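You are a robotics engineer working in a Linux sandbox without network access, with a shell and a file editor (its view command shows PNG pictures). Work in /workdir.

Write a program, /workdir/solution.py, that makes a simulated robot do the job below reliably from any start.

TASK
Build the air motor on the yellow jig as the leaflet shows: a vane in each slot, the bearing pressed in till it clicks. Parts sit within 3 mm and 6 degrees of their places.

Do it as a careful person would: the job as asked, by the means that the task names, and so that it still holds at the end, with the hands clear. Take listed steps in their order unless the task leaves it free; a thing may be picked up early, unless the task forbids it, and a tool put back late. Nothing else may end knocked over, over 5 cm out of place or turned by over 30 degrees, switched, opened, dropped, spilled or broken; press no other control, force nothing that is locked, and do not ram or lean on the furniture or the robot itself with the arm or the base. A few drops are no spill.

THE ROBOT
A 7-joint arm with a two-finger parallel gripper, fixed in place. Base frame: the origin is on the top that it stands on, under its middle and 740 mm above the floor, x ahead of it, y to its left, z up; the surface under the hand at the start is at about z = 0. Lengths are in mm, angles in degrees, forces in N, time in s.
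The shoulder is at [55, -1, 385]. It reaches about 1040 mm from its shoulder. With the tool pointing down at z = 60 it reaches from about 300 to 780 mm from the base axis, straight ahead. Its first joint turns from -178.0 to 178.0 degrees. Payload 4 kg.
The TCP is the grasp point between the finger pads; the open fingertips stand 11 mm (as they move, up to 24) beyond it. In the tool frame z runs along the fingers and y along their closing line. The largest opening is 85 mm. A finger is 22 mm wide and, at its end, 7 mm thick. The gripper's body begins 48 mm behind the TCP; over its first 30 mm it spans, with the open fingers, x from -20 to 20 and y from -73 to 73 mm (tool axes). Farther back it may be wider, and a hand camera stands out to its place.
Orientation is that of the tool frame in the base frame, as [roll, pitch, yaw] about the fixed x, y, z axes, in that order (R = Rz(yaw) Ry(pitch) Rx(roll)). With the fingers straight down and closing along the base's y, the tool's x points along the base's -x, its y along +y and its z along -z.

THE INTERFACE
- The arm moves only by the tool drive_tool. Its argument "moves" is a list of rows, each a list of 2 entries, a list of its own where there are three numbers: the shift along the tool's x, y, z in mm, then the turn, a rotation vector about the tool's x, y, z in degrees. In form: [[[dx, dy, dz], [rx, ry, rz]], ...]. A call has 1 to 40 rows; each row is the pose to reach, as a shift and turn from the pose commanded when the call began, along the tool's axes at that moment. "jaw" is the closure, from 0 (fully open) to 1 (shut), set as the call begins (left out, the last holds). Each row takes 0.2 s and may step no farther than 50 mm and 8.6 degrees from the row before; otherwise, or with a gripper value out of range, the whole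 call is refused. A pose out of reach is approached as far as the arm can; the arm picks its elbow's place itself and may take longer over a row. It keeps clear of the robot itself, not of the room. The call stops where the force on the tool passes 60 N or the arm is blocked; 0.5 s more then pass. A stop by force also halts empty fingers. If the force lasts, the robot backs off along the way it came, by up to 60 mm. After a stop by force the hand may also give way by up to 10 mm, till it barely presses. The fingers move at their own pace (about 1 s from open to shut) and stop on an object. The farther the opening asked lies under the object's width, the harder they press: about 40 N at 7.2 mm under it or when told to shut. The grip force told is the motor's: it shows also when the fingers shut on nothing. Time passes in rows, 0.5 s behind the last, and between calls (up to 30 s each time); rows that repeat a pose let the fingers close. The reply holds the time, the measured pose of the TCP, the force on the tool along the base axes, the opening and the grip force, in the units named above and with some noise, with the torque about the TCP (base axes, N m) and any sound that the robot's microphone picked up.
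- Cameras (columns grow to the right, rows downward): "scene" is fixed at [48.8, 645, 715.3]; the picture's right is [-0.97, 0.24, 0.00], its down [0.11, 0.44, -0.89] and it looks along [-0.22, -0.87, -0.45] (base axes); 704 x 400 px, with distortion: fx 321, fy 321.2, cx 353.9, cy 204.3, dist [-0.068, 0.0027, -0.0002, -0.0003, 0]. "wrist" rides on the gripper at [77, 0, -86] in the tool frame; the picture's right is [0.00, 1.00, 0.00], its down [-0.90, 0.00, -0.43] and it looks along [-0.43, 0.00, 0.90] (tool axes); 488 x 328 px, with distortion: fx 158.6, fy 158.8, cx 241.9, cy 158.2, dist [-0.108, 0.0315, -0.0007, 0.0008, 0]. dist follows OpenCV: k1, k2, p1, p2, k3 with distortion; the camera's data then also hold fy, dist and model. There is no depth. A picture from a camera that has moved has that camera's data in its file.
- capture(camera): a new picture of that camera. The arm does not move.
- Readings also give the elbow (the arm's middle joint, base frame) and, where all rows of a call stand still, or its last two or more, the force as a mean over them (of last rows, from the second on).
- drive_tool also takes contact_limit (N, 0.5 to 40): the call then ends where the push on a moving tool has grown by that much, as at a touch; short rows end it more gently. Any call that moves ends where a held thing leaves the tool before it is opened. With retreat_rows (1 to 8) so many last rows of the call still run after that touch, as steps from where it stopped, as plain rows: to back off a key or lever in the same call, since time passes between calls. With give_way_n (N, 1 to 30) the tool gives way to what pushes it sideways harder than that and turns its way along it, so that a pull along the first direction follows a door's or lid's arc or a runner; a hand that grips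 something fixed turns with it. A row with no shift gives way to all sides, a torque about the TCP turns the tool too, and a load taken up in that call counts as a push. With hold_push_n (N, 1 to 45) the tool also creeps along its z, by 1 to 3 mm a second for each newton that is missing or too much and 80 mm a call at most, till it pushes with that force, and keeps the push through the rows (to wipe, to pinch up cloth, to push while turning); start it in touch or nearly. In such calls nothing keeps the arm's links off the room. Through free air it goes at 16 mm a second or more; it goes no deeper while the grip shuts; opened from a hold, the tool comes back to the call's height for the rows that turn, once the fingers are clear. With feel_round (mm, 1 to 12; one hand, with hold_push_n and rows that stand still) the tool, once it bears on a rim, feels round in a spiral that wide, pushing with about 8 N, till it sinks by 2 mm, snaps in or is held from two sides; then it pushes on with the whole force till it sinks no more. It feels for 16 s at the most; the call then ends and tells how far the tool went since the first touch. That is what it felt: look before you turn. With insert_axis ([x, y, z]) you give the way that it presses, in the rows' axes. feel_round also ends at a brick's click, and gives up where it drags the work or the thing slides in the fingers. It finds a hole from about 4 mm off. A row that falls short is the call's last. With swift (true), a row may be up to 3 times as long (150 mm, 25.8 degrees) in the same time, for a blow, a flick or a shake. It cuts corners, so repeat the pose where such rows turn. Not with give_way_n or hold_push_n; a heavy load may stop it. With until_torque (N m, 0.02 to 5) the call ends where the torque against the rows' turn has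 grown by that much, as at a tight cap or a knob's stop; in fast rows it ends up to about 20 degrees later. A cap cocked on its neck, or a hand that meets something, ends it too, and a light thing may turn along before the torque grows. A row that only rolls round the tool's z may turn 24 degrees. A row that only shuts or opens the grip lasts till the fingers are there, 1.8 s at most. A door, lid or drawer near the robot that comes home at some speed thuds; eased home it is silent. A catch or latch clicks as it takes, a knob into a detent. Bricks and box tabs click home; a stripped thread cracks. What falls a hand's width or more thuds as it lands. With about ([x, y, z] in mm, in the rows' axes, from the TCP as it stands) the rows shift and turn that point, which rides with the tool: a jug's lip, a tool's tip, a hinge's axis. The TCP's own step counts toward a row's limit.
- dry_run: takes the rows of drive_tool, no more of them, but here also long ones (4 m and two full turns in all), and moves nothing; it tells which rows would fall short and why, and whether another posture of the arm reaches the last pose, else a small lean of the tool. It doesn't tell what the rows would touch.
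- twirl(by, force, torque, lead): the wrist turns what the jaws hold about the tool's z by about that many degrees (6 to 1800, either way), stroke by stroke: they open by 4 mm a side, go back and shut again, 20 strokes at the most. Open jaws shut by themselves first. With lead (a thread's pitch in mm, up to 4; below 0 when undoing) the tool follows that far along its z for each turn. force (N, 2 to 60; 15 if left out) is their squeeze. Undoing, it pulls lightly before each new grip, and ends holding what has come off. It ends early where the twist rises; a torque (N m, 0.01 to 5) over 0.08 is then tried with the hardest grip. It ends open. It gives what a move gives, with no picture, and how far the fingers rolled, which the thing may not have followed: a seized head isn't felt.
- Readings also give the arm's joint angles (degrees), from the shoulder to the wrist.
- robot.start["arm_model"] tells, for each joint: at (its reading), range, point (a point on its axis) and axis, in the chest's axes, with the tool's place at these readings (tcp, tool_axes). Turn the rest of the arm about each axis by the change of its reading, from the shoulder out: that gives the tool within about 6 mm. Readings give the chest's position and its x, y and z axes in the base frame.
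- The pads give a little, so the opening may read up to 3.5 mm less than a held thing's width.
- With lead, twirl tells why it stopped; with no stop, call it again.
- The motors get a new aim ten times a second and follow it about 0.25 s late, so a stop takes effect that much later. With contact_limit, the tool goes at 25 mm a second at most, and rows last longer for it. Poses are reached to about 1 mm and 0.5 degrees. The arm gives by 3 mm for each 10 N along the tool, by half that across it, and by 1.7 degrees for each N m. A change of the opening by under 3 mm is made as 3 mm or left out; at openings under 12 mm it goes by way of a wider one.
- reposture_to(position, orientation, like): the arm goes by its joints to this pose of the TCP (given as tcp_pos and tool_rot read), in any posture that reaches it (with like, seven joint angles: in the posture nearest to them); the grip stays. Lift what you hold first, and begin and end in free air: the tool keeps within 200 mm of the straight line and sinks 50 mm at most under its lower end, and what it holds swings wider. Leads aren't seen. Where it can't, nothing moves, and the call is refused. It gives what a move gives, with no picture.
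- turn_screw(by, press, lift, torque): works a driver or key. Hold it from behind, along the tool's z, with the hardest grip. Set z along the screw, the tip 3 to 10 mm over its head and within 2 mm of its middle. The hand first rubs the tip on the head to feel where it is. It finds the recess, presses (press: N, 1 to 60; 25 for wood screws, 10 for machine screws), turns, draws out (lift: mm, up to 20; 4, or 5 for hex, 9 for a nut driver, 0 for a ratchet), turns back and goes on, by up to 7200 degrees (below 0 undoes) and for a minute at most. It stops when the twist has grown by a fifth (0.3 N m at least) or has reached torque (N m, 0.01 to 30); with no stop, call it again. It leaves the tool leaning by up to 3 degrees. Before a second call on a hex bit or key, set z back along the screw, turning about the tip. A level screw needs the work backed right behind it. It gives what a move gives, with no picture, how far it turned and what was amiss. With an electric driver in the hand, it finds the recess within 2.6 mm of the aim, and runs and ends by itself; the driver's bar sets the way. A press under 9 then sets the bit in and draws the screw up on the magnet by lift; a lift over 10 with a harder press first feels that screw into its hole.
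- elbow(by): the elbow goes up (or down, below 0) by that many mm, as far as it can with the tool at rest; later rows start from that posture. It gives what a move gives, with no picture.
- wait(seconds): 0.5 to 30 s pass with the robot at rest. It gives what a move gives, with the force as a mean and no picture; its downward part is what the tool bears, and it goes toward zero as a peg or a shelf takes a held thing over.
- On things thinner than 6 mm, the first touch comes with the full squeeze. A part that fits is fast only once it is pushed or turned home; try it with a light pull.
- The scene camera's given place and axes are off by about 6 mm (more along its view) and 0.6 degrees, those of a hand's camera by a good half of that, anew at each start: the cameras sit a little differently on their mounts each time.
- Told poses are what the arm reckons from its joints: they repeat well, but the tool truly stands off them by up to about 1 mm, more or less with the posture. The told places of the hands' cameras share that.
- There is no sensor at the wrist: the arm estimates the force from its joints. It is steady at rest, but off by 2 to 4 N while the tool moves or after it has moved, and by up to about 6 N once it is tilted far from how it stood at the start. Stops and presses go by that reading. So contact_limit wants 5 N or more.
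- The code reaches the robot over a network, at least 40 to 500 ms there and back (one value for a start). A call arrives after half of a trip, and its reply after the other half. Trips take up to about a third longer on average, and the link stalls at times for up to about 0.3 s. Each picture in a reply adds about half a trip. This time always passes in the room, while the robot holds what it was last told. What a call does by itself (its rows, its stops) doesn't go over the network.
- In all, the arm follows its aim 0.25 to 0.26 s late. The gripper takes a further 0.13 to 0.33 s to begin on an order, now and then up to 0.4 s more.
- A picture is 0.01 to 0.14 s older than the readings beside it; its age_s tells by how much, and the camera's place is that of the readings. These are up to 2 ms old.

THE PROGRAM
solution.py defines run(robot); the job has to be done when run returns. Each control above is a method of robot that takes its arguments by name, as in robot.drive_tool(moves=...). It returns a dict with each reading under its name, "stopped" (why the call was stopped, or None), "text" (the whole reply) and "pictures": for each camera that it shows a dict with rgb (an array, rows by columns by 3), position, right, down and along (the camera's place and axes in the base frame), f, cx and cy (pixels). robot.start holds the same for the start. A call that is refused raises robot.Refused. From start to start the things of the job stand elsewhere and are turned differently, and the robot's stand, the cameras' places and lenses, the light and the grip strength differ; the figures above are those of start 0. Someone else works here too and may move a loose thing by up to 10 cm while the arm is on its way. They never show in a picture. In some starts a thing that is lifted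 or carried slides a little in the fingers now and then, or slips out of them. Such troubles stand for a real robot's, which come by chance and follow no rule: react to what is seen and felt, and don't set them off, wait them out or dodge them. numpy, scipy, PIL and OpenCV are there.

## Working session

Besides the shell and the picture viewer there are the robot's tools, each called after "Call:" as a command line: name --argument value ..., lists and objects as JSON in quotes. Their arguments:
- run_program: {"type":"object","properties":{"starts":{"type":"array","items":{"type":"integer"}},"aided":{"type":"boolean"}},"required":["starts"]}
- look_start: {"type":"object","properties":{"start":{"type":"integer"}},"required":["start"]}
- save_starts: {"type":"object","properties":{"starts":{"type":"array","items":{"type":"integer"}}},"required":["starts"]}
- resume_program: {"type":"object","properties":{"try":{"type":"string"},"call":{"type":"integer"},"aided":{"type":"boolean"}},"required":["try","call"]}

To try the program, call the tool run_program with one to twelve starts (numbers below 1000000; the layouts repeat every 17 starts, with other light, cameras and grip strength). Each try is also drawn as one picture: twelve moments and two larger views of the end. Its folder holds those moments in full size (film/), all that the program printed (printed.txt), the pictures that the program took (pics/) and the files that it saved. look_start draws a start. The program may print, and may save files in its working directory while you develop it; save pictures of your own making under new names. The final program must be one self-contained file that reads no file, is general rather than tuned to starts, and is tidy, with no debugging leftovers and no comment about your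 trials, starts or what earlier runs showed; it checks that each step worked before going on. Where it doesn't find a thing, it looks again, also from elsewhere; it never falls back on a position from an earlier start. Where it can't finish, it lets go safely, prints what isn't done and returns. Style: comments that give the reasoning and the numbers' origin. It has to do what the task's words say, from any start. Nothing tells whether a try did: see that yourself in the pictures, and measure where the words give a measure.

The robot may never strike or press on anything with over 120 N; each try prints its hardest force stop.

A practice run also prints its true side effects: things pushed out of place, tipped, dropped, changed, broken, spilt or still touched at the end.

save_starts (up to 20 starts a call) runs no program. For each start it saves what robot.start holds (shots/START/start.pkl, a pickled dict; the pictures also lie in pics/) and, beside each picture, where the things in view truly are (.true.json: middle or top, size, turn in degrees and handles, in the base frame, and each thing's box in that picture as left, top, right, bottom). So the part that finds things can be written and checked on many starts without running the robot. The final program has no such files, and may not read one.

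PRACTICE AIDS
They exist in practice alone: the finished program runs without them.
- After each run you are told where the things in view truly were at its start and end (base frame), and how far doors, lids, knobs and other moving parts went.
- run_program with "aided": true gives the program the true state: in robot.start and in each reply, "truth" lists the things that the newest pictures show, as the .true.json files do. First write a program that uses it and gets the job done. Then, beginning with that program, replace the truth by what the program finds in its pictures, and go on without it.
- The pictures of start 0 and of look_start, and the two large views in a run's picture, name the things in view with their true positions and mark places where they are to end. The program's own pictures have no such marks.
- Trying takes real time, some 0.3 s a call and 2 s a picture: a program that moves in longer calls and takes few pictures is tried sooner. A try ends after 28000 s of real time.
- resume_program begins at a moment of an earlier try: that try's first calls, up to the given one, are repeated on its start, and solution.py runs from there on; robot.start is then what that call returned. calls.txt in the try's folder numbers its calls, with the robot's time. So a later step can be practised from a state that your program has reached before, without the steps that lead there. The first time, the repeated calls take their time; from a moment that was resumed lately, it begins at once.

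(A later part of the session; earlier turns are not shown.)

```bash
cd /workdir && cat src/37_chart.py src/40_arm.py src/50_setup.py
```

```text
# ---------------------------------------------------------------- the bench from above

class Chart:
    """Top-down maps of the bench, blended from several views. A thing is sharp in the map
    that is made for the height of its top; what lies higher or lower is smeared."""
    CELL = 1.5

    def __init__(self, views, jig):
        self.views, self.jig, self.maps = views, jig, {}
        x, y = np.meshgrid(np.arange(-450, 600, self.CELL), np.arange(-400, 350, self.CELL))
        self.points = jig(np.dstack([x, y, np.zeros_like(x)]))
        self.free = np.hypot(self.points[..., 0], self.points[..., 1]) > STAND_R + 10
        self.leaflet = self.find_leaflet()

    def level(self, z):
        if z not in self.maps:
            points = self.points[::4, ::4] + z * UP     # in between, the pixels are interpolated
            columns, rows = np.float32(np.indices(self.free.shape)[::-1] / 4)
            sums, weights = 0.0, 0.0
            for view in self.views:
                eye = view.camera().p
                steepness = (eye[2] - z) / np.linalg.norm(points - eye, axis=-1)
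                fine = cv2.remap(np.float32(np.dstack([view.project(points), steepness])),
                                 columns, rows, cv2.INTER_LINEAR, borderMode=cv2.BORDER_REPLICATE)
                pixels = np.ascontiguousarray(fine[..., :2])
                weight = cv2.remap(view.clear, pixels, None, cv2.INTER_NEAREST) * fine[..., 2] ** 6
                sums += weight[..., None] * cv2.remap(view.colours, pixels, None, cv2.INTER_LINEAR)
                weights += weight
            # What no view shows is filled with the bench's grey.
            self.maps[z] = channels_of((sums + 100 * 1e-4) / (weights + 1e-4)[..., None])
        return self.maps[z]

    def find_leaflet(self):
        """The pose of the middle of the leaflet's lower edge, or None. Its drawings would
        pass for parts, so it is struck from the area that is searched."""
        paper = (self.level(8.0)["b"] > 135) & self.free
        paper[:int(480 / self.CELL)] = False        # it stands behind the jig
        patches = blobs(paper, 3000)
        if not patches:
            return None
        hull = cv2.convexHull(np.int32(max(patches, key=len)))
        cover = cv2.fillConvexPoly(np.zeros(paper.shape, np.uint8), hull, 1)
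        self.free &= cv2.dilate(cover, np.ones((9, 9))) == 0
        ends = cv2.approxPolyDP(hull, 5.0, True)[:, 0]
        # The outline runs anticlockwise, so the lower edge is the side that gains most x.
        k = np.argmax(np.roll(ends[:, 0], -1) - ends[:, 0])
        left, right = (self.points[row, column] for column, row in np.roll(ends, -k, 0)[:2])
        return standing(*(left + right) / 2, bearing_of(right - left))

    def template(self, half, values_at):
        x, y = np.meshgrid(*[np.arange(-(half // self.CELL), half // self.CELL + 1) * self.CELL] * 2)
        return values_at(x, y)

    def matches(self, image, templates, count):
        """The places where one of the templates (NaN: doesn't matter) fits best, each as
        (score, point, which template). The score is the correlation; a floor under the
        image's spread keeps faint stains from scoring like real things."""
        image, scores = np.float32(image), []
        for template in templates:
            inside = np.float32(np.isfinite(template)) / np.isfinite(template).sum()
            pattern = np.nan_to_num((template - np.nanmean(template)) / np.nanstd(template))
            mean = cv2.filter2D(image, -1, inside)
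            spread = np.maximum(cv2.filter2D(image * image, -1, inside) - mean * mean, 0)
            scores.append(cv2.filter2D(image, -1, pattern * inside) / np.sqrt(spread + 15.0 ** 2))
        best = np.max(scores, 0) * self.free
        peaks = np.argwhere((best == ndimage.maximum_filter(best, 15)) & (best > 0.1))
        peaks = sorted(map(tuple, peaks), key=lambda peak: -best[peak])[:count]
        return [(float(best[peak]), self.points[peak], int(np.argmax([s[peak] for s in scores])))
                for peak in peaks]

    def round_things(self, z, channel, profile, count=3):
        """Matches a profile of (outer radius, value) steps."""
        radii, values = np.transpose(profile)
        template = self.template(radii[-1], lambda x, y: np.append(values, np.nan)[
            np.searchsorted(radii, np.hypot(x, y))])
        return [(score, point) for score, point, _ in
                self.matches(self.level(z)[channel], [template], count)]

    def oblong_things(self, image, half_x, half_y, count=3):
        """Matches a bright rectangle with a dark border, turned every way."""
        def turned(x, y, angle):
            u, v, _ = np.abs(np.dstack([x, y, 0 * x]) @ turn("z", angle)).transpose(2, 0, 1)
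            beyond = np.maximum(u - half_x, v - half_y)
            return np.where(beyond < 8.0, beyond < 0.0, np.nan)

        angles = np.arange(0.0, 180.0, 5.0 if half_x > 50 else 15.0)
        templates = [self.template(np.hypot(half_x, half_y) + 8, lambda x, y: turned(x, y, angle))
                     for angle in angles]
        return [(score, standing(*point, self.jig.yaw + angles[k]))
                for score, point, k in self.matches(image, templates, count)]

    def tinted(self, z, redness, tolerance):
        """100 where the map is a brown or orange with this share of red over green."""
        level = self.level(z)
        red, yellow = level["red"] / (level["r"] + 10), level["yellow"] / (level["r"] + 10)
        return 100 * np.exp(-((red - redness) / tolerance) ** 2 - ((yellow - 0.2) / 0.17) ** 2)


# ---------------------------------------------------------------- the arm

SHOULDER = np.array([60.0, 0.0, 385.0])     # from the arm model, as are the lengths below
WRIST = np.array([0.0, 0.0, -310.0])        # in the tool frame
SAFE_Z = MOTOR_TOP + 10.0                   # nothing on the bench but the leaflet is this high


def twist_of(pose):
    """About the angle of the last joint: 0 with the camera looking at the robot."""
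    return wrap(heading_and_tilt(pose)[0] - bearing_of(pose.p - SHOULDER) - 180.0)


def strain(pose):
    """How awkward a pose is for the arm; infinite if it is out of reach. The wrist gets from
    243 to 735 from the shoulder, and the last joint to 175 degrees; the margins leave the elbow
    some play. Leaning by over 56 degrees, the forearm would come down among the things."""
    stretch, twist = np.linalg.norm(pose(WRIST) - SHOULDER), twist_of(pose)
    if not 265.0 < stretch < 718.0 or abs(twist) > 145.0 or pose.R[2, 2] > -0.55:
        return np.inf
    return (twist / 80.0) ** 2 + max(stretch - 680.0, 300.0 - stretch, 0.0) / 15.0


def within_reach(pose):
    return np.isfinite(strain(pose))


def drawn_in(pose):
    """The pose, moved towards or away from the robot if the wrist is too far or too near."""
    wrist = pose(WRIST) - SHOULDER
    level = np.sqrt(max(np.clip(np.linalg.norm(wrist), 260.0, 724.0) ** 2 - wrist[2] ** 2, 0.0))
    return pose.shifted((level - np.hypot(*wrist[:2])) * towards(bearing_of(wrist)))


def viewpoint(point, distance, twist, tilt, ahead=0.0):
    """The tool's pose that has a point at this distance from the camera, `ahead` degrees
    past the picture's middle towards the fingers."""
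    heading = bearing_of(point - SHOULDER) + 180.0 + twist
    axes = hand((0, 0, 0), heading, tilt).R
    ray = turn("y", -ahead) @ CAMERA_AXES[2]
    return Pose(point - axes @ (CAMERA_AT + distance * ray), axes)


def rows(start, goal, step, spin=None):
    """Poses from start to goal, along an arc round the robot so as not to cut close to it.
    `spin` picks the way round for the heading."""
    if spin is None:
        spin = wrap(heading_and_tilt(goal)[0] - heading_and_tilt(start)[0])
    lean = Rotation.from_matrix(start.R.T @ turn("z", -spin) @ goal.R).as_rotvec(degrees=True)
    swing = wrap(bearing_of(goal.p - SHOULDER) - bearing_of(start.p - SHOULDER))
    first, last = start.p - SHOULDER, turn("z", -swing) @ (goal.p - SHOULDER)
    way = np.hypot(np.linalg.norm(last - first),
                   np.radians(swing) * max(np.hypot(*first[:2]), np.hypot(*last[:2])))
    count = int(max(way / step, (abs(spin) + np.linalg.norm(lean)) / 8.0)) + 1
    return [Pose(SHOULDER + turn("z", s * swing) @ (first + s * (last - first)),
                 turn("z", s * spin) @ start.R @ Rotation.from_rotvec(s * lean, degrees=True).as_matrix())
            for s in np.arange(1, count + 1) / count]


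class Arm:
    """Moves the robot by poses in the base frame and keeps its latest readings."""

    def __init__(self, robot):
        self.robot = robot
        self.mount = np.zeros(6)
        self.load = np.zeros((0, 3))    # the corners of what is held, in the tool frame
        self.note(robot.start)
        self.aim = self.pose            # the commanded pose, which rows count from

    def note(self, reply):
        self.reply = reply
        self.opening = reply["gripper_width"]
        self.pose = Pose(reply["tcp_pos"],
                         Rotation.from_euler("xyz", reply["tool_rot"], degrees=True).as_matrix())

    def drive(self, poses, **options):
        """Runs rows through these poses. Tells whether it came to the last one."""
        # 20 rows turn by less than a half turn, so their rotation vectors don't wrap.
        for first in range(0, len(poses), 20):
            part = poses[first:first + 20]
            steps = [self.aim.inverse() @ pose for pose in part]
            self.note(self.robot.drive_tool(
                moves=[[s.p.tolist(), Rotation.from_matrix(s.R).as_rotvec(degrees=True).tolist()]
                       for s in steps], **options))
            miss = part[-1].inverse() @ self.pose
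            if (self.reply["stopped"] or np.linalg.norm(miss.p) > 5.0
                    or Rotation.from_matrix(miss.R).magnitude() > np.radians(3.0)):
                if 'changed by as much' not in (self.reply["stopped"] or ''): log('  short:', miss.p, (self.reply["stopped"] or '')[:90], self.reply['joint angles'], self.reply.get('heard', ''))  # dev
                self.aim = self.pose
                return False
            self.aim = part[-1]
        return True

    def move(self, goal, step=20.0, **options):
        """Goes to a pose nearby; a last still row lets the arm come to rest."""
        return self.drive(rows(self.aim, goal, step) + [goal], **options)

    def raised(self, pose, floor=SAFE_Z):
        """The pose, lifted if need be till the hand and its load are above the floor."""
        lowest = pose(np.vstack([hand_points(0.0), self.load]))[:, 2].min()
        return pose.shifted(max(floor - lowest, 0.0) * UP)

    def travel(self, goal, floor=SAFE_Z, **options):
        """Goes up, across and down to a pose, with the last joint kept off its stops."""
        up, over = self.raised(self.aim, floor), self.raised(goal, floor)
        last_joint = self.reply["joint angles"][6]
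        spin = (twist_of(goal) - last_joint - wrap(twist_of(up) - last_joint)
                + wrap(bearing_of(over.p - SHOULDER) - bearing_of(up.p - SHOULDER)))
        across = [drawn_in(self.raised(pose, floor)) for pose in rows(up, over, 30.0, spin)]
        if not self.drive(rows(self.aim, up, 25.0) + across + rows(across[-1], goal, 25.0) + [goal], **options):
            raise Trouble("the arm stopped on its way")

    def lower(self, goal, limit=7.0):
        """Goes down to a pose but stops at a touch. Tells how far above it the tool is."""
        self.drive(rows(self.aim, goal, 5.0) + [goal], contact_limit=limit)
        return self.pose.p[2] - goal.p[2]

    def lift(self, by):
        return self.move(self.aim.shifted(by * UP))

    def feel_round(self, radius, push):
        """Lets the hand search for a hole under what it holds, and push it in."""
        self.drive([self.aim] * 2, hold_push_n=push, feel_round=radius,
                   insert_axis=(-self.aim.R[2]).tolist())
        log('  felt:', [l for l in self.reply['text'].split('\n') if 'since' in l or 'feel' in l or 'felt' in l][:1])  # dev
        self.aim = self.pose

    def jaws(self, opening):
        self.drive([self.aim], jaw=closure(opening))

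    def look(self):
        picture = self.robot.capture(camera="wrist")["pictures"]["wrist"]
        return View(picture, self.pose.p, self.opening, self.mount)


def closure(opening):
    return float(np.clip(1 - opening / JAW_SPAN, 0, 1))


# ---------------------------------------------------------------- getting one's bearings

def search_jig(arm):
    """The jig's rough pose: from the first picture, else from a sweep round the robot.
    The sweep keeps the starting height and stays near the robot, where there is room."""
    def views():
        yield View(arm.robot.start["pictures"]["wrist"], arm.pose.p, arm.opening, arm.mount)
        azimuth, height = bearing_of(arm.pose.p - SHOULDER), max(arm.pose.p[2], 300.0)
        side = -np.sign(azimuth) or 1.0
        for swing in (25, 0, 50, -25, 75, -50, 100, 125):
            outward = azimuth + side * swing
            twist = np.copysign(90.0, arm.reply["joint angles"][6])  # the picture's width lies outward
            arm.travel(hand(SHOULDER + 400.0 * towards(outward), outward + 180.0 + twist).at_height(height))
            yield arm.look()

    for view in views():
        jig, strength = spot_jig(view)
        if strength > 6.0:      # the jig scores about 8, other yellow things under 4
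            return jig
    raise Trouble("the yellow jig is not to be seen")


def measure_jig(arm, rough):
    """Calibrates the camera on the jig and gives the jig's pose. Looks from all round, near
    and far, straight and aslant, keep the mount's shift and its turn apart."""
    side = np.copysign(1.0, arm.reply["joint angles"][6])
    views = []
    for twist, distance, tilt, ahead in ((135, 270, 0, -15), (135, 205, 20, 0), (90, 205, 0, -25),
                                         (45, 205, 0, 5), (0, 210, -15, -5), (-45, 260, 0, -30),
                                         (-90, 205, 20, 0), (-135, 205, 0, 5)):
        pose = arm.raised(viewpoint(rough([0, 0, 30]), distance, side * twist, tilt, ahead))
        if within_reach(pose):
            # The way to the first of them may lead over the leaflet, so it keeps its height.
            arm.travel(pose, SAFE_Z if views else arm.aim.p[2] - 30.0)
            views.append(arm.look())
    if len(views) < 4:
        raise Trouble("the arm can't look at the jig from enough sides")
    jig, arm.mount, share = calibrate(views, rough)
    log('jig', jig.p, round(jig.yaw, 1), 'mount', arm.mount, 'share %.2f' % share)  # dev
    if share < 0.6:
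        raise Trouble("the pictures of the jig don't agree")
    return label_to_front(views, jig)


def look_down_on(arm, point, distance):
    """A picture from about straight above a point, or from the nearest place within reach."""
    outward = towards(bearing_of(point - SHOULDER))
    for shift in sorted(range(-300, 301, 30), key=abs):
        for tilt, ahead in ((15, -10), (25, 0), (0, -20), (-10, -25)):
            pose = viewpoint(point + shift * outward, distance, 0.0, tilt, ahead)
            if within_reach(pose) and apart(pose.p, SHOULDER) > 260.0:
                arm.travel(pose)
                return arm.look()
    raise Trouble("the arm can't look at the bench")
```

```bash
cd /workdir && cat src/60_bench.py
```

```text
# ---------------------------------------------------------------- what is where

# Places in the jig's frame to look down on. From 280 mm a picture covers 800 by 550 and shows
# the bearing 15 pixels wide. The second round looks from in between and farther out.
SURVEYS = ([(-220, 60), (-220, -170), (-20, -170), (-20, 80), (180, 80), (180, -170), (360, -150), (360, 80)],
           [(-300, 120), (-120, -50), (-150, -280), (80, -280), (80, -50), (80, 130), (280, -40),
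            (300, -280), (440, -40)])
SHAFT_MIDDLE = (ROTOR_FACE + ROTOR_LEN) / 2


class Bench:
    """Knows where things were last seen, looks for them, and says which poses are free."""

    def __init__(self, arm):
        self.arm = arm
        self.jig = measure_jig(arm, search_jig(arm))
        self.built = {}                 # kind: its pose in the motor
        self.guesses = {}               # kind: where it may be, the likeliest pose first
        self.racked = set(range(6))     # the rack's slots that should still hold a vane
        self.seen_racked = set()        # ... and those that looked so in the last pictures
        self.survey(SURVEYS[0])

    def survey(self, spots):
        """Charts the bench. The profiles are the parts' brightness from the middle outward."""
        chart = Chart([look_down_on(self.arm, self.jig([x, y, 0.0]), 280.0) for x, y in spots], self.jig)
        shaft_end = [(4.5, 180), (6, 100), (12, 50)]

        def upright(*looks):
            return [(score, standing(*point)) for score, point in chart.round_things(*looks)]
        found = {
            ROTOR: upright(ROTOR_LEN, "grey", shaft_end)
            + [(score, lying(point + ROTOR_R * UP, SHAFT_MIDDLE, 0.0, 0.0))
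               for score, point in chart.round_things(ROTOR_R, "grey", shaft_end)],
            CYLINDER: upright(CYLINDER_LEN, "grey", [(19, 20), (22, 80), (27, 150), (32, 85)]),
            PLATE: upright(BEARING_LEN, "red", [(27, 100), (35, 0)]),
            BEARING: upright(BEARING_LEN, "r", [(5.2, 30), (7.6, 160), (10.7, 80), (12.9, 160), (16, 90)]),
            VANE: [(score, lying(pose.p, VANE_LEN / 2, pose.yaw, 90.0)) for score, pose in
                   chart.oblong_things(chart.tinted(BEARING_LEN, 0.45, 0.15), VANE_LEN / 2, VANE_WIDTH / 2, 4)],
            "rack": chart.oblong_things(chart.tinted(RACK_TOP, 0.27, 0.15), *RACK_HALF),
            "block": chart.oblong_things(chart.tinted(BLOCK_TOP, 0.27, 0.15), *BLOCK_HALF)}
        log('survey', {getattr(k, 'name', k): [round(s, 2) for s, p in sorted(v, key=lambda f: -f[0])[:2]] for k, v in found.items() if k not in self.built})  # dev
        self.guesses = {kind: [pose for _, pose in sorted(scored, key=lambda f: -f[0])]
                        for kind, scored in found.items()}
        self.leaflet = chart.leaflet

    def solids(self, without=None):
        """All that stands on the bench, but for the part whose pose is `without`."""
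        jig = self.jig
        solids = [post(Pose(), 5000.0, -1.0), post(Pose(), STAND_R + 15.0, 300.0),
                  Solid(jig, JIG_HALF, 0.0, JIG_BASE_TOP), post(jig, JIG_RIM_R, JIG_RIM_TOP),
                  post(jig @ Pose([0, -PIN_AT, 0]), 1.75, PIN_TOP)]
        solids += [post(jig @ Pose([x, 0, 0]), 8.0, 15.0) for x in (-50, 50)]       # its bolts
        if self.leaflet:    # 420 by 328, leaning back at 54 degrees; grown by 15
            solids.append(Solid(self.leaflet @ Pose(R=turn("x", 54.0)) @ Pose([0, 164, 0]), (210, 164), 15.0, 15.0))
        solids += [Solid(block, BLOCK_HALF, 2.0, BLOCK_TOP) for block in self.guesses["block"][:1]]
        things = [(kind, self.built.get(kind) or pose) for kind in (ROTOR, CYLINDER, PLATE, BEARING)
                  for pose in self.guesses[kind][:1]]
        for rack in self.guesses["rack"][:1]:
            solids.append(Solid(rack, RACK_HALF, 0.5, RACK_TOP))
            things += [(VANE, rack @ RACK_SLOTS[k]) for k in self.racked]
        for kind, pose in things:
            if without is None or np.linalg.norm(pose.p - without.p) > 1.0:
                solids += solids_of(kind, pose)
        return solids

    def views_of(self, point, count=2):
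        """Close pictures of a point from different sides. They are taken about 30 degrees off
        the vertical, as the metal parts mirror the dark gripper when seen from straight above."""
        solids, options = self.solids(), []
        for tilt, ahead in ((0, 3), (10, 13), (-10, -7), (20, 20), (-20, -17), (-30, -22), (30, 20), (40, 20)):
            for twist in range(-120, 121, 30):
                for distance in range(160, 290, 10):
                    pose = viewpoint(point, distance, twist, tilt, ahead)
                    if (within_reach(pose) and self.arm.raised(pose, SAFE_Z - 25.0).p[2] == pose.p[2]
                            and gap(pose(hand_points(JAW_SPAN)), solids) > 30.0):
                        hidden = gap(np.linspace(point, pose(CAMERA_AT), 20)[3:], solids) < 5.0
                        options.append((strain(pose) + abs(tilt) / 5 + distance / 20 + 10 * hidden, twist, pose))
                        break
        views, twists = [], []
        for _ in range(count if options else 0):
            _, twist, pose = min(options, key=lambda o: o[0] + sum(max(90 - abs(o[1] - t), 0) / 10 for t in twists))
            self.arm.travel(pose, jaw=0.0)
            views.append(self.arm.look())
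            twists.append(twist)
        return views

    def measure(self, kind, guess):
        """The part's pose from close pictures, or None if it isn't within 12 mm of the guess."""
        if kind == "rack":
            views = self.views_of(guess(RACK_TOP * UP))
            poses = [standing(*guess.p, guess.yaw + d) for d in (-4, -2, 0, 2, 4)]
            pose, share = fit_standing(views, RACK_EDGES, scan(views, RACK_EDGES, poses, 12.0, 1.5)[0])
            self.seen_racked = {k for k in range(6) if redness_over_rack(views, pose, k) > 0.05}
            log('measure rack', pose.p, round(pose.yaw, 1), 'share %.2f' % share, [round(100 * redness_over_rack(views, pose, k)) for k in range(6)])  # dev
            return pose if share > 0.75 else None
        if kind is VANE:
            views, method = self.views_of(kind.middle(guess) + 8.0 * UP, 3), measure_fallen_vane
        else:
            views = self.views_of(guess((kind.length - 8.0) * UP))
            method = measure_lying_rotor if is_lying(guess) else measure_upright
        if not views:
            return None
        pose, share = method(views, kind, guess)
        log('measure', kind.name, kind.middle(pose), round(pose.yaw, 1), 'share %.2f' % share, 'tilt %.0f roll %.0f' % (np.degrees(np.arccos(pose.R[2, 2])), np.degrees(np.arcsin(abs(pose.R[2, 0])))) * int(pose.R[2, 2] < .999), truth(views[-1], kind, pose))  # dev
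        return pose if share > 0.58 else None

    def locate(self, kind):
        """Measures a thing where it was last seen; if it isn't there, searches the bench anew."""
        for spots in (None,) + SURVEYS:
            if spots:
                self.survey(spots)
            for guess in self.guesses[kind][:4]:
                pose = self.measure(kind, guess)
                if pose:
                    self.guesses[kind] = [pose]
                    return pose
        raise Trouble("can't find the " + getattr(kind, "name", kind))

    def free_spot(self, near):
        """The place with most room round it, well within reach and close to `near`."""
        solids = self.solids()[1:]
        spots = [self.jig([x, y, 0.0]) for x in range(-200, 301, 20) for y in range(-240, 141, 20)]
        return max((spot for spot in spots if 380.0 < apart(spot, SHOULDER) < 560.0),
                   key=lambda spot: min(gap(spot[None], solids), 90.0) - 0.05 * apart(spot, near))


def best_of(values):
    return max((value for value in values if np.isfinite(value)), default=-1.0)


def redness_over_rack(views, rack, k):
    """How much redder than the wood it is where a vane would stand: 0.1 to 0.2 if one does."""
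    def redness(view, points):
        return np.ma.masked_invalid(view.values("red", points) / (view.values("r", points) + 10))

    vane = (rack @ RACK_SLOTS[k])([[x, 0, z] for x in (-2.5, 0, 2.5) for z in (28, 31, 34, 36)])
    wood = rack([[x, y, RACK_TOP] for x in range(-90, 91, 10) for y in (-14, 14)])
    return best_of(np.ma.filled(redness(view, vane).mean() - np.ma.median(redness(view, wood)), np.nan)
                   for view in views)


def warmth_on_motor(views, face, points):
    """How much warmer than the cylinder's steel these points are, as a share of the steel's
    brightness: about -0.05 for an empty slot and 0.2 to 0.5 for a vane."""
    steel, warmth = face + 25.0 * towards(np.arange(0, 360, 10)), []
    for view in views:
        red, blue = (np.median(view.sample(channel, view.project(steel))) for channel in "rb")
        warmth.append(np.mean(view.values("r", points) / red - view.values("b", points) / blue))
    return warmth


def settled(kind, pose):
    """Pictures tell heights only to about 2 mm, so a part that is that near to the top of
    the bench, the jig's base, the rack, the block or the motor is taken to rest on it."""
    lowest = kind.hull(pose)[:, 2].min()
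    sink = min((lowest - top for top in (0.0, JIG_BASE_TOP, RACK_TOP, BLOCK_TOP, MOTOR_FACE)), key=abs)
    return pose.shifted(-sink * UP) if abs(sink) < 3.5 else pose


def measure_upright(views, kind, guess):
    """Scans for the place, then for the yaw, and fits both and the height. The part may stand
    higher than guessed: on the jig's base, or not quite home."""
    x, y, z = guess.p
    fits = []
    for rise in (0.0, 4.0, 8.0):
        poses = [standing(x, y, z + rise, k * kind.period / 8) for k in range(8)]
        pose, _ = scan(views, kind.edges, poses, 12.0, 1.5)
        pose, _ = scan(views, kind.edges, [standing(*pose.p, yaw) for yaw in range(0, kind.period, 5)], 1.5, 0.75)
        fits.append(fit_standing(views, kind.edges, pose, rise=4.0))
    pose, share = max(fits, key=lambda found: found[1])
    return fit_standing(views, kind.edges, settled(kind, pose)) if pose.p[2] < 12.0 else (pose, share)


def measure_lying_rotor(views, kind, guess):
    """Only the place of its bright shaft is known from the chart."""
    point = guess(SHAFT_MIDDLE * UP)
    poses = [lying(point, SHAFT_MIDDLE, a, roll) for a in range(0, 360, 6) for roll in range(0, 60, 15)]
    pose, _ = scan(views, LYING_ROTOR_EDGES, poses, 6.0, 2.0, span=1.5)
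    pose, _ = fit_free(views, LYING_ROTOR_EDGES, pose, ROTOR_LEN / 2, (3, 3, 5), (3, 3, 10))
    level = lying(pose.p, 0.0, bearing_of(pose.R[:, 2]), bearing_of([-pose.R[2, 0], pose.R[2, 1]]))
    return fit_standing(views, LYING_ROTOR_EDGES, level.at_height(guess.p[2]), spin=5.0)


def measure_fallen_vane(views, kind, guess):
    """It may lie on top of something, or lean on it with one end; flat or on edge."""
    half = VANE_LEN / 2
    poses = [lying(kind.middle(guess) + z * UP, half, a, 90.0) for z in range(2, 35, 4) for a in range(0, 180, 9)]
    pose, _ = scan(views, kind.edges, poses, 15.0, 2.5, span=2.0)
    middle, direction, fits = kind.middle(pose), bearing_of(pose.R[:, 2]), []
    for roll in (90.0, 0.0):
        poses = [lying(middle + z * UP, half, direction + a, roll, pitch)
                 for z in (-3, 0, 3) for a in (-4, 0, 4) for pitch in range(-50, 51, 10)]
        pose, _ = scan(views, kind.edges, poses, 3.0, 1.5, span=1.5)
        pose, _ = fit_free(views, kind.edges, pose, half, (3, 3, 3), (5, 5, 0.1))
        upward = pose.R[:, 2] * np.sign(pose.R[2, 2])
        pitch = np.degrees(np.arcsin(upward[2]))
        pose = lying(kind.middle(pose), half, bearing_of(upward), roll, pitch if pitch > 7.0 else 0.0)
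        fits.append(fit_standing(views, kind.edges, settled(kind, pose), spin=5.0))
    return max(fits, key=lambda found: found[1])
```

```bash
cd /workdir && cat src/70_job.py
```

```text
# ---------------------------------------------------------------- handling

# Where to try a vane, along and across its slot, which leaves it 1 and 0.5 of play each way.
TAPS = sorted(((1.3 * i, 0.8 * j) for i in range(-2, 3) for j in range(-3, 4)),
              key=lambda tap: np.hypot(*tap))[:21]


def crowding(pose, grip, solids):
    """The cost of a hand pose for the little room round it; infinite if there is none."""
    room = gap(pose(hand_points(grip.width, grip.opening)), solids)
    return np.inf if room < 2.0 else 0.7 * max(10.0 - room, 0.0)


def plan(kind, pose, goals, solids):
    """The best grip on a part for bringing it to one of the goals, and that goal; or None."""
    options = []
    for grip in grips_on(kind, pose):
        cost = grip.cost + strain(pose @ grip.pose)
        if np.isfinite(cost):
            options += [(cost + strain(goal @ grip.pose), grip, goal) for goal in goals]
    best, least, at_pick = None, np.inf, {}
    for cost, grip, goal in sorted(options, key=lambda option: option[0]):
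        if cost >= least:       # crowding, which is slow to work out, can only add to it
            break
        if id(grip) not in at_pick:
            at_pick[id(grip)] = crowding(pose @ grip.pose, grip, solids)
        cost += at_pick[id(grip)]
        if cost < least:
            cost += crowding(goal @ grip.pose, grip, solids)
        if cost < least:
            best, least = (grip, goal), cost
    return best


class Fitter:
    """Takes parts from the bench and puts them into the motor."""

    def __init__(self, arm):
        self.arm = arm
        self.bench = Bench(arm)
        self.kind = self.grip = self.held = None    # held: the part's pose in the tool frame

    def holding(self):
        return self.held is not None and abs(self.arm.opening - self.grip.width) < min(2.5, self.grip.width / 2)

    def check_hold(self):
        if not self.holding():
            raise Trouble("the %s is not in the fingers" % self.kind.name)

    def hold_as(self, held):
        self.held, self.arm.load = held, self.kind.hull(held)

    def take(self, kind, pose, grip):
        arm, goal = self.arm, pose @ grip.pose
        self.kind, self.grip = kind, grip
        arm.travel(arm.raised(goal), jaw=closure(grip.opening))
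        if kind is VANE and is_lying(pose):
            goal = goal.shifted(-1.5 * UP)      # so low a thing is only caught with the tips on the bench
        left = arm.lower(goal)
        log('take: left %.1f' % left, 'err', arm.pose.p - goal.p, 'F', arm.reply['wrist_force'])  # dev
        if left > 2.5:
            raise Trouble("the fingers met something on the way to the " + kind.name)
        arm.jaws(0.0)
        held = arm.pose.inverse() @ pose
        # The fingers have pushed the part to their middle.
        self.hold_as(held.shifted([0.0, -kind.middle(held)[1], 0.0]))
        log('  shut', arm.opening)  # dev
        self.check_hold()
        if kind is not VANE:    # too little of a vane shows between the fingers
            self.look_at_hold(first=True)

    def look_at_hold(self, first=False):
        """Measures the part in the fingers, where it may have been pushed or have slid."""
        view = self.arm.look()
        tool, kind = self.arm.pose, self.kind
        expected = tool @ self.held
        edges = LYING_ROTOR_EDGES if is_lying(expected) else kind.edges
        if first:       # it still stands on the bench
            pose, _ = scan([view], edges, [expected], 3.0, 0.5)
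            pose, share = fit_standing([view], edges, pose, spin=3.0)
        else:
            pose, _ = scan([view], edges, [expected], 8.0, 0.5, axes=np.array([UP, 0.1 * tool.R[:, 1]]))
            pose, share = fit_free([view], edges, pose, kind.length, (0.7, 0.7, 2.0), (1.0, 1.0, 2.0))
        log('  hold', 'first' if first else 'hover', 'share %.2f' % share, 'shift', tool.R.T @ (pose.p - expected.p), 'turn', Rotation.from_matrix(tool.R.T @ pose.R @ expected.R.T @ tool.R).as_rotvec(degrees=True), truth(view, kind, expected))  # dev
        view.meta(kind.name, expected)  # dev
        if share > 0.6 and first:
            self.hold_as(tool.inverse() @ pose)

    def carry(self, goal):
        """Brings the held part over a goal, and checks that it came along."""
        self.arm.travel(self.arm.raised(goal @ self.held.inverse()))
        self.check_hold()

    def let_go(self):
        arm = self.arm
        if self.holding():
            self.bench.guesses[self.kind] = [arm.pose @ self.held]
        self.held, arm.load = None, np.zeros((0, 3))
        arm.jaws(self.grip.opening)
        arm.move(arm.raised(arm.aim))

    def set_down(self, goal):
        self.carry(goal)
        self.arm.lower(goal.shifted(-2.0 * UP) @ self.held.inverse())
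        self.let_go()

    def set_in(self, goal):
        """Lowers the part to its goal. Where it comes to bear on a rim, the hand feels round."""
        arm, kind = self.arm, self.kind
        self.carry(goal)
        self.look_at_hold()
        for attempt, spin in enumerate((0.0, 2.5, -2.5)):
            target = goal @ standing(0, 0, -1.5, spin) @ self.held.inverse()
            arm.move(target.at_height(arm.aim.p[2]))
            left = arm.lower(target) - 1.5
            log('set_in', kind.name, attempt, 'left %.1f' % left, 'err', (arm.pose.p - target.p)[:2], 'F', arm.reply['wrist_force'])  # dev
            for _ in range(2):
                if left > 2.5 and self.holding():
                    arm.feel_round(3.0, 8.0)
                    before, left = left, arm.pose.p[2] - target.p[2] - 1.5
                    log('  left %.1f' % left, 'err', (arm.pose.p - target.p)[:2])  # dev
                    if before - left < 2.0:
                        break
            self.check_hold()
            if left < 2.5:
                self.let_go()
                self.bench.guesses[kind] = [goal.at_height(kind.home)]
                return
            arm.lift(4.0)
        raise Trouble("the %s doesn't go in" % kind.name)

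    def tap_in(self, goal):
        """Tries a vane at a slot and, while it lands on the lip, a little to each side."""
        arm = self.arm
        self.carry(goal)
        view = arm.look(); view.meta('vane', arm.pose @ self.held); log('  hover', truth(view, VANE, arm.pose @ self.held))  # dev
        for along, across in TAPS:
            target = goal @ Pose([along, across, 0.0]) @ self.held.inverse()
            arm.move(target.at_height(arm.aim.p[2]))
            left = arm.lower(target)
            log('tap', (along, across), 'z %.0f' % goal.p[2], 'left %.1f' % left, 'F', goal.R.T @ arm.reply['wrist_force'])  # dev
            self.check_hold()
            if left < 5.0:      # on the lip it would be 9 at least
                return self.let_go()
            arm.lift(3.0)
        raise Trouble("the vane doesn't go into its slot")

    def resting_poses(self, kind, pose):
        """Where a part can be put down to take it anew: a vane from the rack in another of its
        slots, anything else as it lies or stands now, but turned every way on a free spot."""
        bench = self.bench
        if kind is VANE and pose.R[2, 2] > 0.99:
            return [bench.guesses["rack"][0] @ RACK_SLOTS[k] @ standing(0, 0, 0, yaw)
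                    for k in range(6) if k not in bench.racked for yaw in (0, 180)]
        middle = kind.middle(pose)
        spot = bench.free_spot(middle) + (middle[2] - kind.hull(pose)[:, 2].min()) * UP
        return [standing(*spot, angle) @ pose.shifted(-middle) for angle in range(0, 360, 30)]

    def route(self, kind, pose, goals):
        """A grip and one of the goals; or, if no grip serves both for taking the part and for
        putting it in, a grip and a place to rest it where one does. None if neither exists."""
        solids = self.bench.solids(without=pose)
        return (plan(kind, pose, goals, solids)
                or plan(kind, pose, [rest for rest in self.resting_poses(kind, pose)
                                     if plan(kind, rest, goals, solids)], solids))

    def bring(self, kind, pose, route):
        """Takes a part and puts it at the route's end; if that fails, back on the bench."""
        if not route:
            raise Trouble("there is no room to take hold of the " + kind.name)
        grip, goal = route
        log('route', kind.name, 'w', grip.width, grip.opening, 'to', goal.p, [(round(twist_of(p @ grip.pose)), round(heading_and_tilt(p @ grip.pose)[1])) for p in (pose, goal)])  # dev
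        try:
            self.take(kind, pose, grip)
            if kind is VANE and abs(goal.R[2, 2]) > 0.99:
                self.tap_in(goal)
            elif apart(goal.p, self.bench.jig.p) < 1.0:
                self.set_in(goal)
            else:
                self.set_down(goal)
        except Trouble:
            if self.holding():
                self.set_down(pose)
            else:
                self.let_go()
            raise

    # ------------------------------------------------------------ the leaflet's steps

    def is_home(self, kind, pose):
        off = self.bench.jig.inverse() @ pose
        return (np.hypot(*off.p[:2]) < 2.0 and off.p[2] < kind.release + 2.5 and off.p[2] > kind.home - 3.0
                and not is_lying(pose) and (kind.period < 360 or abs(wrap(off.yaw)) < 5.0))

    def fit_part(self, kind):
        """Brings a round part to the jig, until close pictures show it in its place."""
        bench = self.bench
        goals = [bench.jig @ standing(0, 0, kind.release, yaw) for yaw in range(0, 360, kind.period)]
        for _ in range(8):
            pose = bench.locate(kind)
            if self.is_home(kind, pose):
                bench.built[kind] = standing(*bench.jig(kind.home * UP), pose.yaw)
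                return
            try:
                self.bring(kind, pose, self.route(kind, pose, goals))
            except Trouble as trouble:
                print("trying again:", trouble)
        raise Trouble("the %s won't go into its place" % kind.name)

    def look_into_motor(self):
        """Gives a vane's place in each empty slot, for the rotor as it is turned now, and the
        place of a vane that has fallen across the motor, or None."""
        bench = self.bench
        rotor = bench.built[ROTOR]
        views = bench.views_of(rotor(ROTOR_FACE * UP))
        poses = [standing(*rotor.p, rotor.yaw + d) for d in range(-30, 30, 4)]
        seen, share = fit_standing(views, ROTOR_EDGES, scan(views, ROTOR_EDGES, poses, 1.5, 0.75)[0])
        bench.built[ROTOR] = standing(*rotor.p, seen.yaw)
        # The rotor's play in the jig is about as large as the pictures' error, so both count alike.
        face = (rotor.p + seen.p) / 2 + ROTOR_FACE * UP
        slots, litter = [], []
        W, X = [], []  # dev
        for yaw in seen.yaw + np.arange(0.0, 360.0, 60.0):
            # A vane covers this stretch wherever it stands in its slot; the shaft may hide it in one view.
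            stretch = face + np.outer(np.linspace(13.0, 16.5, 5), towards(yaw))
            if best_of(warmth_on_motor(views, face, stretch)) < 0.09:
                slots.append(standing(*face + VANE_PLACE * towards(yaw), yaw))
            W.append(round(100 * best_of(warmth_on_motor(views, face, stretch))))  # dev
            for radius, aside in ((14.0, 30.0), (25.0, 0.0), (25.0, 30.0)):
                point = face + radius * towards(yaw + aside) + VANE_THICK * UP
                X.append(min(warmth_on_motor(views, face, point[None])))  # dev
                if all(warmth > 0.25 for warmth in warmth_on_motor(views, face, point[None])):
                    litter.append(point - VANE_THICK * UP)
        log('motor', (bench.jig.inverse() @ seen).p[:2], 'yaw %.1f' % wrap(seen.yaw - bench.jig.yaw, 60), 'share %.2f' % share, W, 'litter %.2f' % max(X), vanes_in(views, bench.jig))  # dev
        return slots, np.mean(litter, 0) if litter else None

    def clear_motor(self, place):
        """Lays a vane that has fallen on the motor down on the bench."""
        pose = self.bench.measure(VANE, lying(place, VANE_LEN / 2, 0.0, 90.0))
        if pose:
            self.bring(VANE, pose, plan(VANE, pose, self.resting_poses(VANE, pose), self.bench.solids()))
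        return bool(pose)

    def fit_vane(self, slots):
        """Brings one vane to one of these slots, or a step on the way there."""
        bench = self.bench
        rack = bench.locate("rack")
        places = [rack @ slot for slot in RACK_SLOTS]
        if len(bench.racked) < len(slots):
            bench.racked |= bench.seen_racked

        def play(slot):     # how far the bore lets a vane stray outward from its place
            return BORE_R + BORE_SHIFT * slot.R[:, 0] @ bench.jig.R[:, 1] - VANE_PLACE - VANE_WIDTH / 2
        slots = sorted(slots, key=play)
        choices = [slot.at_height(VANE.release) for slot in slots]
        if len(bench.racked) < len(slots):
            # One has fallen. It goes first, as it may be in the way, and into a tight slot.
            bench.guesses[VANE], source = [], None
            pose = bench.locate(VANE)
        else:
            # The roomy slots get the nearest vanes: only an upright hand can nip them.
            source = min(bench.racked, key=lambda k: apart(places[k].p, SHOULDER))
            pose = places[source]
            if play(slots[-1]) > 2.5:
                choices.insert(0, slots[-1].at_height(VANE_LOW_RELEASE))
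        routes = (self.route(VANE, pose, [slot @ standing(0, 0, 0, yaw) @ end for yaw in (0, 180)
                                          for end in (Pose(), END_FOR_END)]) for slot in choices)
        route = next(filter(None, routes), None)
        bench.racked.discard(source)
        self.bring(VANE, pose, route)
        bench.racked |= {k for k in range(6) if apart(places[k].p, route[1].p) < 1.0}

    def fit_vanes(self):
        for _ in range(20):
            try:
                slots, litter = self.look_into_motor()
                if litter is not None and self.clear_motor(litter):
                    continue
                if not slots:
                    return
                self.fit_vane(slots)
            except Trouble as trouble:
                print("trying again:", trouble)
        raise Trouble("not all six vanes are in")

    def press_bearing(self):
        """Presses with a fingertip on either side of the shaft, till the bearing clicks."""
        arm, opening = self.arm, 15.0
        top = self.bench.jig((MOTOR_FACE + PLATE_LEN + tip_reach(opening)) * UP)
        for twist in (0.0, 90.0, -45.0):
            home = hand(top, bearing_of(top - SHOULDER) + 180.0 + twist)
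            arm.travel(arm.raised(home), jaw=closure(opening))
            left = arm.lower(home.shifted(-UP))
            log('press: touch %.1f' % (left - 1), 'err', (arm.pose.p - home.p)[:2])  # dev
            clicked = self.push(home)
            arm.move(arm.raised(home))
            if clicked:
                return
        raise Trouble("the bearing doesn't click")

    def push(self, home):
        """The arm gives about 1 mm for 2 N, so aiming lower and lower raises the force slowly."""
        arm = self.arm
        for _ in range(20):
            step = arm.aim.inverse() @ home.at_height(arm.aim.p[2] - 2.0)
            arm.note(arm.robot.drive_tool(moves=[[step.p.tolist(), [0, 0, 0]]] * 3))
            arm.aim = arm.pose if arm.reply["stopped"] else arm.aim.shifted(arm.aim.R @ step.p)
            log('  push', arm.pose.p - home.p, arm.reply['wrist_force'], arm.reply.get('heard', ''))  # dev
            if "snap" in str(arm.reply.get("heard")):
                return True
            if arm.reply["stopped"] or abs(arm.reply["wrist_force"][2]) > 53.0:
                break
        return False


def run(robot):
    arm = Arm(robot)
    todo = ["rotor", "cylinder", "vanes", "end plate", "bearing", "pressing the bearing in"]
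    try:
        fitter = Fitter(arm)
        for step in (lambda: fitter.fit_part(ROTOR), lambda: fitter.fit_part(CYLINDER), fitter.fit_vanes,
                     lambda: fitter.fit_part(PLATE), lambda: fitter.fit_part(BEARING), fitter.press_bearing):
            step()
            todo.pop(0)
        print("The motor is built.")
    except (Trouble, robot.Refused) as trouble:
        print("Stopped: %s. Not done: %s." % (trouble, ", ".join(todo)))
    arm.move(arm.raised(arm.aim, 200.0), jaw=0.0)
```

```bash
cd /workdir && cat dev/sum.py dev/dv.py && for s in 10 11; do echo == $s; grep -n "short\|PRINT" runs/023_start$s/log.txt | cut -c1-220 | head -24; done
```

```text
import sys,glob,re
for d in sorted(glob.glob(f'runs/{sys.argv[1]}_*')):
    o=[]
    for l in open(d+'/log.txt'):
        n=l[1:l.index(']')]
        if 'PRINT' in l: o.append(n+':'+l.split('PRINT')[1].strip().replace('trying again: ','!').replace('the ','')[:34])
        elif 'DROP' in l: o.append('DROP'+l.split('at')[1].strip())
        elif 'left the tool' in l: o.append('SLIP')
        elif 'measure vane' in l:
            m=re.search(r'\[([^\]]*)\] \S+ share (\S+) (tilt \d+ roll \d+)?',l.split('measure vane')[1]); t=re.search(r'true-est \[([^\]]*)\]',l)
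            o.append('V(z%.0f %s %s e%s)'%(float(m[1].split()[2]),m[2],(m[3] or '').replace('tilt ','t').replace(' roll ','r'),'%.0f'%sum(float(x)**2 for x in t[1].split())**.5 if t else '?'))
        elif 'route vane' in l: o.append('w'+l.split(' w ')[1].split('.')[0]+'>'+l.split('to [')[1].split(']')[0].split()[2].split('.')[0])
        elif '] tap (' in l and float(re.search(r'left (\S+)',l)[1])>5: o.append('x')
        elif 'survey {' in l: o.append('S')
    s=re.sub(r'(( \S+)\2{2,})',lambda m:m[2]+'*%d'%(len(m[1])//len(m[2])),' '+' '.join(o))
    print(d[5:],s[:int(sys.argv[2]) if len(sys.argv)>2 else 900])
import glob,pickle,json,time,sys,os
exec(''.join(open(f).read() for f in sorted(glob.glob('/workdir/src/[1-8]*.py'))))
np.set_printoptions(suppress=True,linewidth=200)
def old(d,n,mount=np.zeros(6)):
    o=pickle.load(open(f'{d}/snap_{n}.pkl','rb')); return View(o['pictures']['wrist'],o['arm']['tcp_pos'],o['arm']['gripper_width'],mount)
def startview(s):
    o=pickle.load(open(f'shots/{s}/start.pkl','rb')); return View(o['pictures']['wrist'],o['tcp_pos'],o['gripper_width'],np.zeros(6))
def show(ims,cols,name='dev/m.png'):
    L=[np.clip(i,0,255).astype(np.uint8) for i in ims]
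    H=max(i.shape[0] for i in L); W=max(i.shape[1] for i in L)
    L=[np.pad(i,((0,H-i.shape[0]),(0,W-i.shape[1]),(0,0))) for i in L]
    while len(L)%cols: L.append(np.zeros_like(L[0]))
    cv2.imwrite(name,np.vstack([np.hstack(L[i:i+cols]) for i in range(0,len(L),cols)])[:,:,::-1])
def crop(v,c,half,sc,marks=(),text='',gamma=1.):
    c=np.int32(np.round(c)); M=np.array([[sc,0,sc*(half-c[0])],[0,sc,sc*(half-c[1])]],float)
    im=cv2.warpAffine(v.rgb,M,(int(2*half*sc),)*2,flags=cv2.INTER_CUBIC); im=(255*(im.clip(0,255)/255)**gamma).astype(np.uint8)
    for uv in marks:
        for q in uv: cv2.circle(im,tuple(np.int32(np.round((q-c+half)*sc*16))),12,(0,255,0),-1,cv2.LINE_AA,4)
    cv2.putText(im,str(text),(4,16),0,.5,(255,255,0),1,cv2.LINE_AA); return im
def marks(v,model,pose):
    out=[]
    for e in model:
        p,n,s=edge_in_view(v,e,pose); out.append(p[s])
    return out
def ortho(v,pose,half,res):
    g=np.arange(-half,half+1e-6,res); X,Y=np.meshgrid(g,-g)
    uv=v.project(pose(np.stack([X,Y,0*X],-1))).astype(np.float32); return cv2.remap(v.rgb,uv[...,0],uv[...,1],cv2.INTER_CUBIC)
def snapview(f,mount=None):
    o=pickle.load(open(f,'rb')); v=View(o['pictures']['wrist'],o['arm']['tcp_pos'],o['arm']['gripper_width'],o['mount'] if mount is None else mount); v.truth=o.get('truth') or []; v.name=os.path.basename(f)[5:-4]; v.arm=o['arm']; return v
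class Data:
    def __init__(s,n):
        s.n=n; s.d=[d for d in glob.glob(f'runs/01[123]_start{n}')][0]
        p,y,s.mount=pickle.load(open(s.d+'/jig.pkl','rb')); s.jig=standing(*p,y)
        s.survey=[snapview(f) for f in sorted(glob.glob(s.d+'/snap_*survey.pkl'))]
        s.T={}; s.vanes={}
        for v in s.survey:
            for t in v.truth:
                if t['name']=='fibre vane': s.vanes[tuple(t['centre'])]=t
                else: s.T[t['name']]=t
    def close(s,k): return [snapview(f) for f in sorted(glob.glob(s.d+f'/snap_{k}[0-9].pkl'))]
    def calib(s): return [snapview(f,s.mount) for f in sorted(glob.glob(s.d+'/snap_*measure_jig.pkl'))]
NAME=dict(R='slotted rotor',C='motor cylinder',E='end plate',B='rotor bearing',V='vane rack',K='rotor block',L='leaflet')

def log(*a): print(*a)
def truth(*a): return ''
== 10
26:[32] PRINT trying again: dropped on purpose
31:[47] PRINT trying again: there is no room to take hold of the vane
36:[62] PRINT trying again: there is no room to take hold of the vane
41:[77] PRINT trying again: there is no room to take hold of the vane
46:[92] PRINT trying again: there is no room to take hold of the vane
51:[107] PRINT trying again: there is no room to take hold of the vane
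66:[137]   short: [-2.4 -2.4 -3.7]  [6.8, 97.8, 78.1, 78.4, -49.0, 66.0, -84.9] 
67:[137] PRINT trying again: the vane is not in the fingers
84:[157] PRINT trying again: dropped on purpose
95:[186]   short: [-0.6 -0.   1.1]  [-87.9, 89.4, -96.8, 92.6, -90.9, -96.7, 175.3] 
96:[186] PRINT trying again: the arm stopped on its way
100:[200]   short: [-1.3  1.4  0.1]  [-87.6, 89.6, -97.2, 92.0, -90.6, -97.3, 175.4] 
101:[200] PRINT trying again: the arm stopped on its way
105:[213]   short: [ -9.3  10.1 -23.8]  [-87.0, 89.6, -97.2, 90.5, -90.4, -97.1, 175.4] 
106:[213] PRINT trying again: the arm stopped on its way
110:[227]   short: [-0.8  0.5 -0.4]  [-87.2, 92.1, -100.5, 91.9, -88.5, -100.5, 175.5] 
111:[227] PRINT trying again: the arm stopped on its way
115:[241]   short: [-1.1  1.   0.4]  [-87.8, 89.8, -97.4, 92.7, -90.3, -97.4, 175.2] 
116:[241] PRINT trying again: the arm stopped on its way
120:[255]   short: [-1.2  0.6  0.4]  [-87.2, 92.2, -100.6, 92.2, -88.3, -100.8, 175.5] 
121:[255] PRINT trying again: the arm stopped on its way
125:[269]   short: [-1.4  1.1  0.4]  [-87.3, 92.1, -100.5, 92.1, -88.4, -100.3, 175.5] 
126:[269] PRINT trying again: the arm stopped on its way
130:[283]   short: [-0.4  0.4  0.7]  [-87.7, 89.6, -97.1, 92.7, -90.5, -97.1, 175.3] 
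== 11
40:[42] PRINT trying again: dropped on purpose
50:[59]   short: [ 0.5 -0.4  0.8]  [-34.7, 98.2, -108.1, 115.5, -90.1, -109.7, 175.3] 
51:[59] PRINT trying again: the arm stopped on its way
52:[60]   short: [-0.1 -0.5  0.5]  [-34.6, 98.5, -108.5, 115.4, -90.0, -110.2, 175.2] 
53:[60] PRINT trying again: the arm stopped on its way
54:[61]   short: [-0.2  0.1 -0. ]  [-33.6, 100.8, -111.3, 115.2, -89.0, -113.7, 175.4] 
55:[61] PRINT trying again: the arm stopped on its way
56:[62]   short: [ 0.6 -0.6  0.3]  [-34.8, 97.0, -106.8, 115.1, -90.8, -108.5, 175.4] 
57:[62] PRINT trying again: the arm stopped on its way
58:[63]   short: [-0.5 -0.4  0.1]  [-35.1, 97.5, -107.5, 115.3, -90.6, -108.8, 175.6] 
59:[63] PRINT trying again: the arm stopped on its way
60:[64]   short: [ 0.2 -0.2 -0.5]  [-35.4, 95.4, -105.3, 115.1, -91.6, -106.4, 175.3] 
61:[64] PRINT trying again: the arm stopped on its way
62:[65]   short: [-0.9 -0.5  0.5]  [-34.9, 98.3, -108.3, 115.5, -90.1, -109.9, 175.5] 
63:[65] PRINT trying again: the arm stopped on its way
64:[66]   short: [ 0.6 -0.2 -0. ]  [-34.9, 97.3, -107.2, 115.4, -90.6, -108.6, 175.5] 
65:[66] PRINT trying again: the arm stopped on its way
66:[67]   short: [-0.5 -0.2  0.3]  [-35.0, 97.2, -107.1, 115.2, -90.7, -108.6, 175.5] 
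67:[67] PRINT trying again: the arm stopped on its way
68:[68]   short: [ 0.5 -0.6  0.3]  [-35.1, 97.0, -106.8, 115.5, -90.8, -108.1, 175.3] 
69:[68] PRINT trying again: the arm stopped on its way
70:[69]   short: [-0.2  0.1 -0.3]  [-34.0, 99.6, -110.0, 115.0, -89.7, -112.2, 175.3] 
71:[69] PRINT trying again: the arm stopped on its way
72:[70]   short: [0.2 0.2 0.5]  [-34.2, 99.3, -109.5, 115.1, -89.7, -111.5, 175.3] 
```

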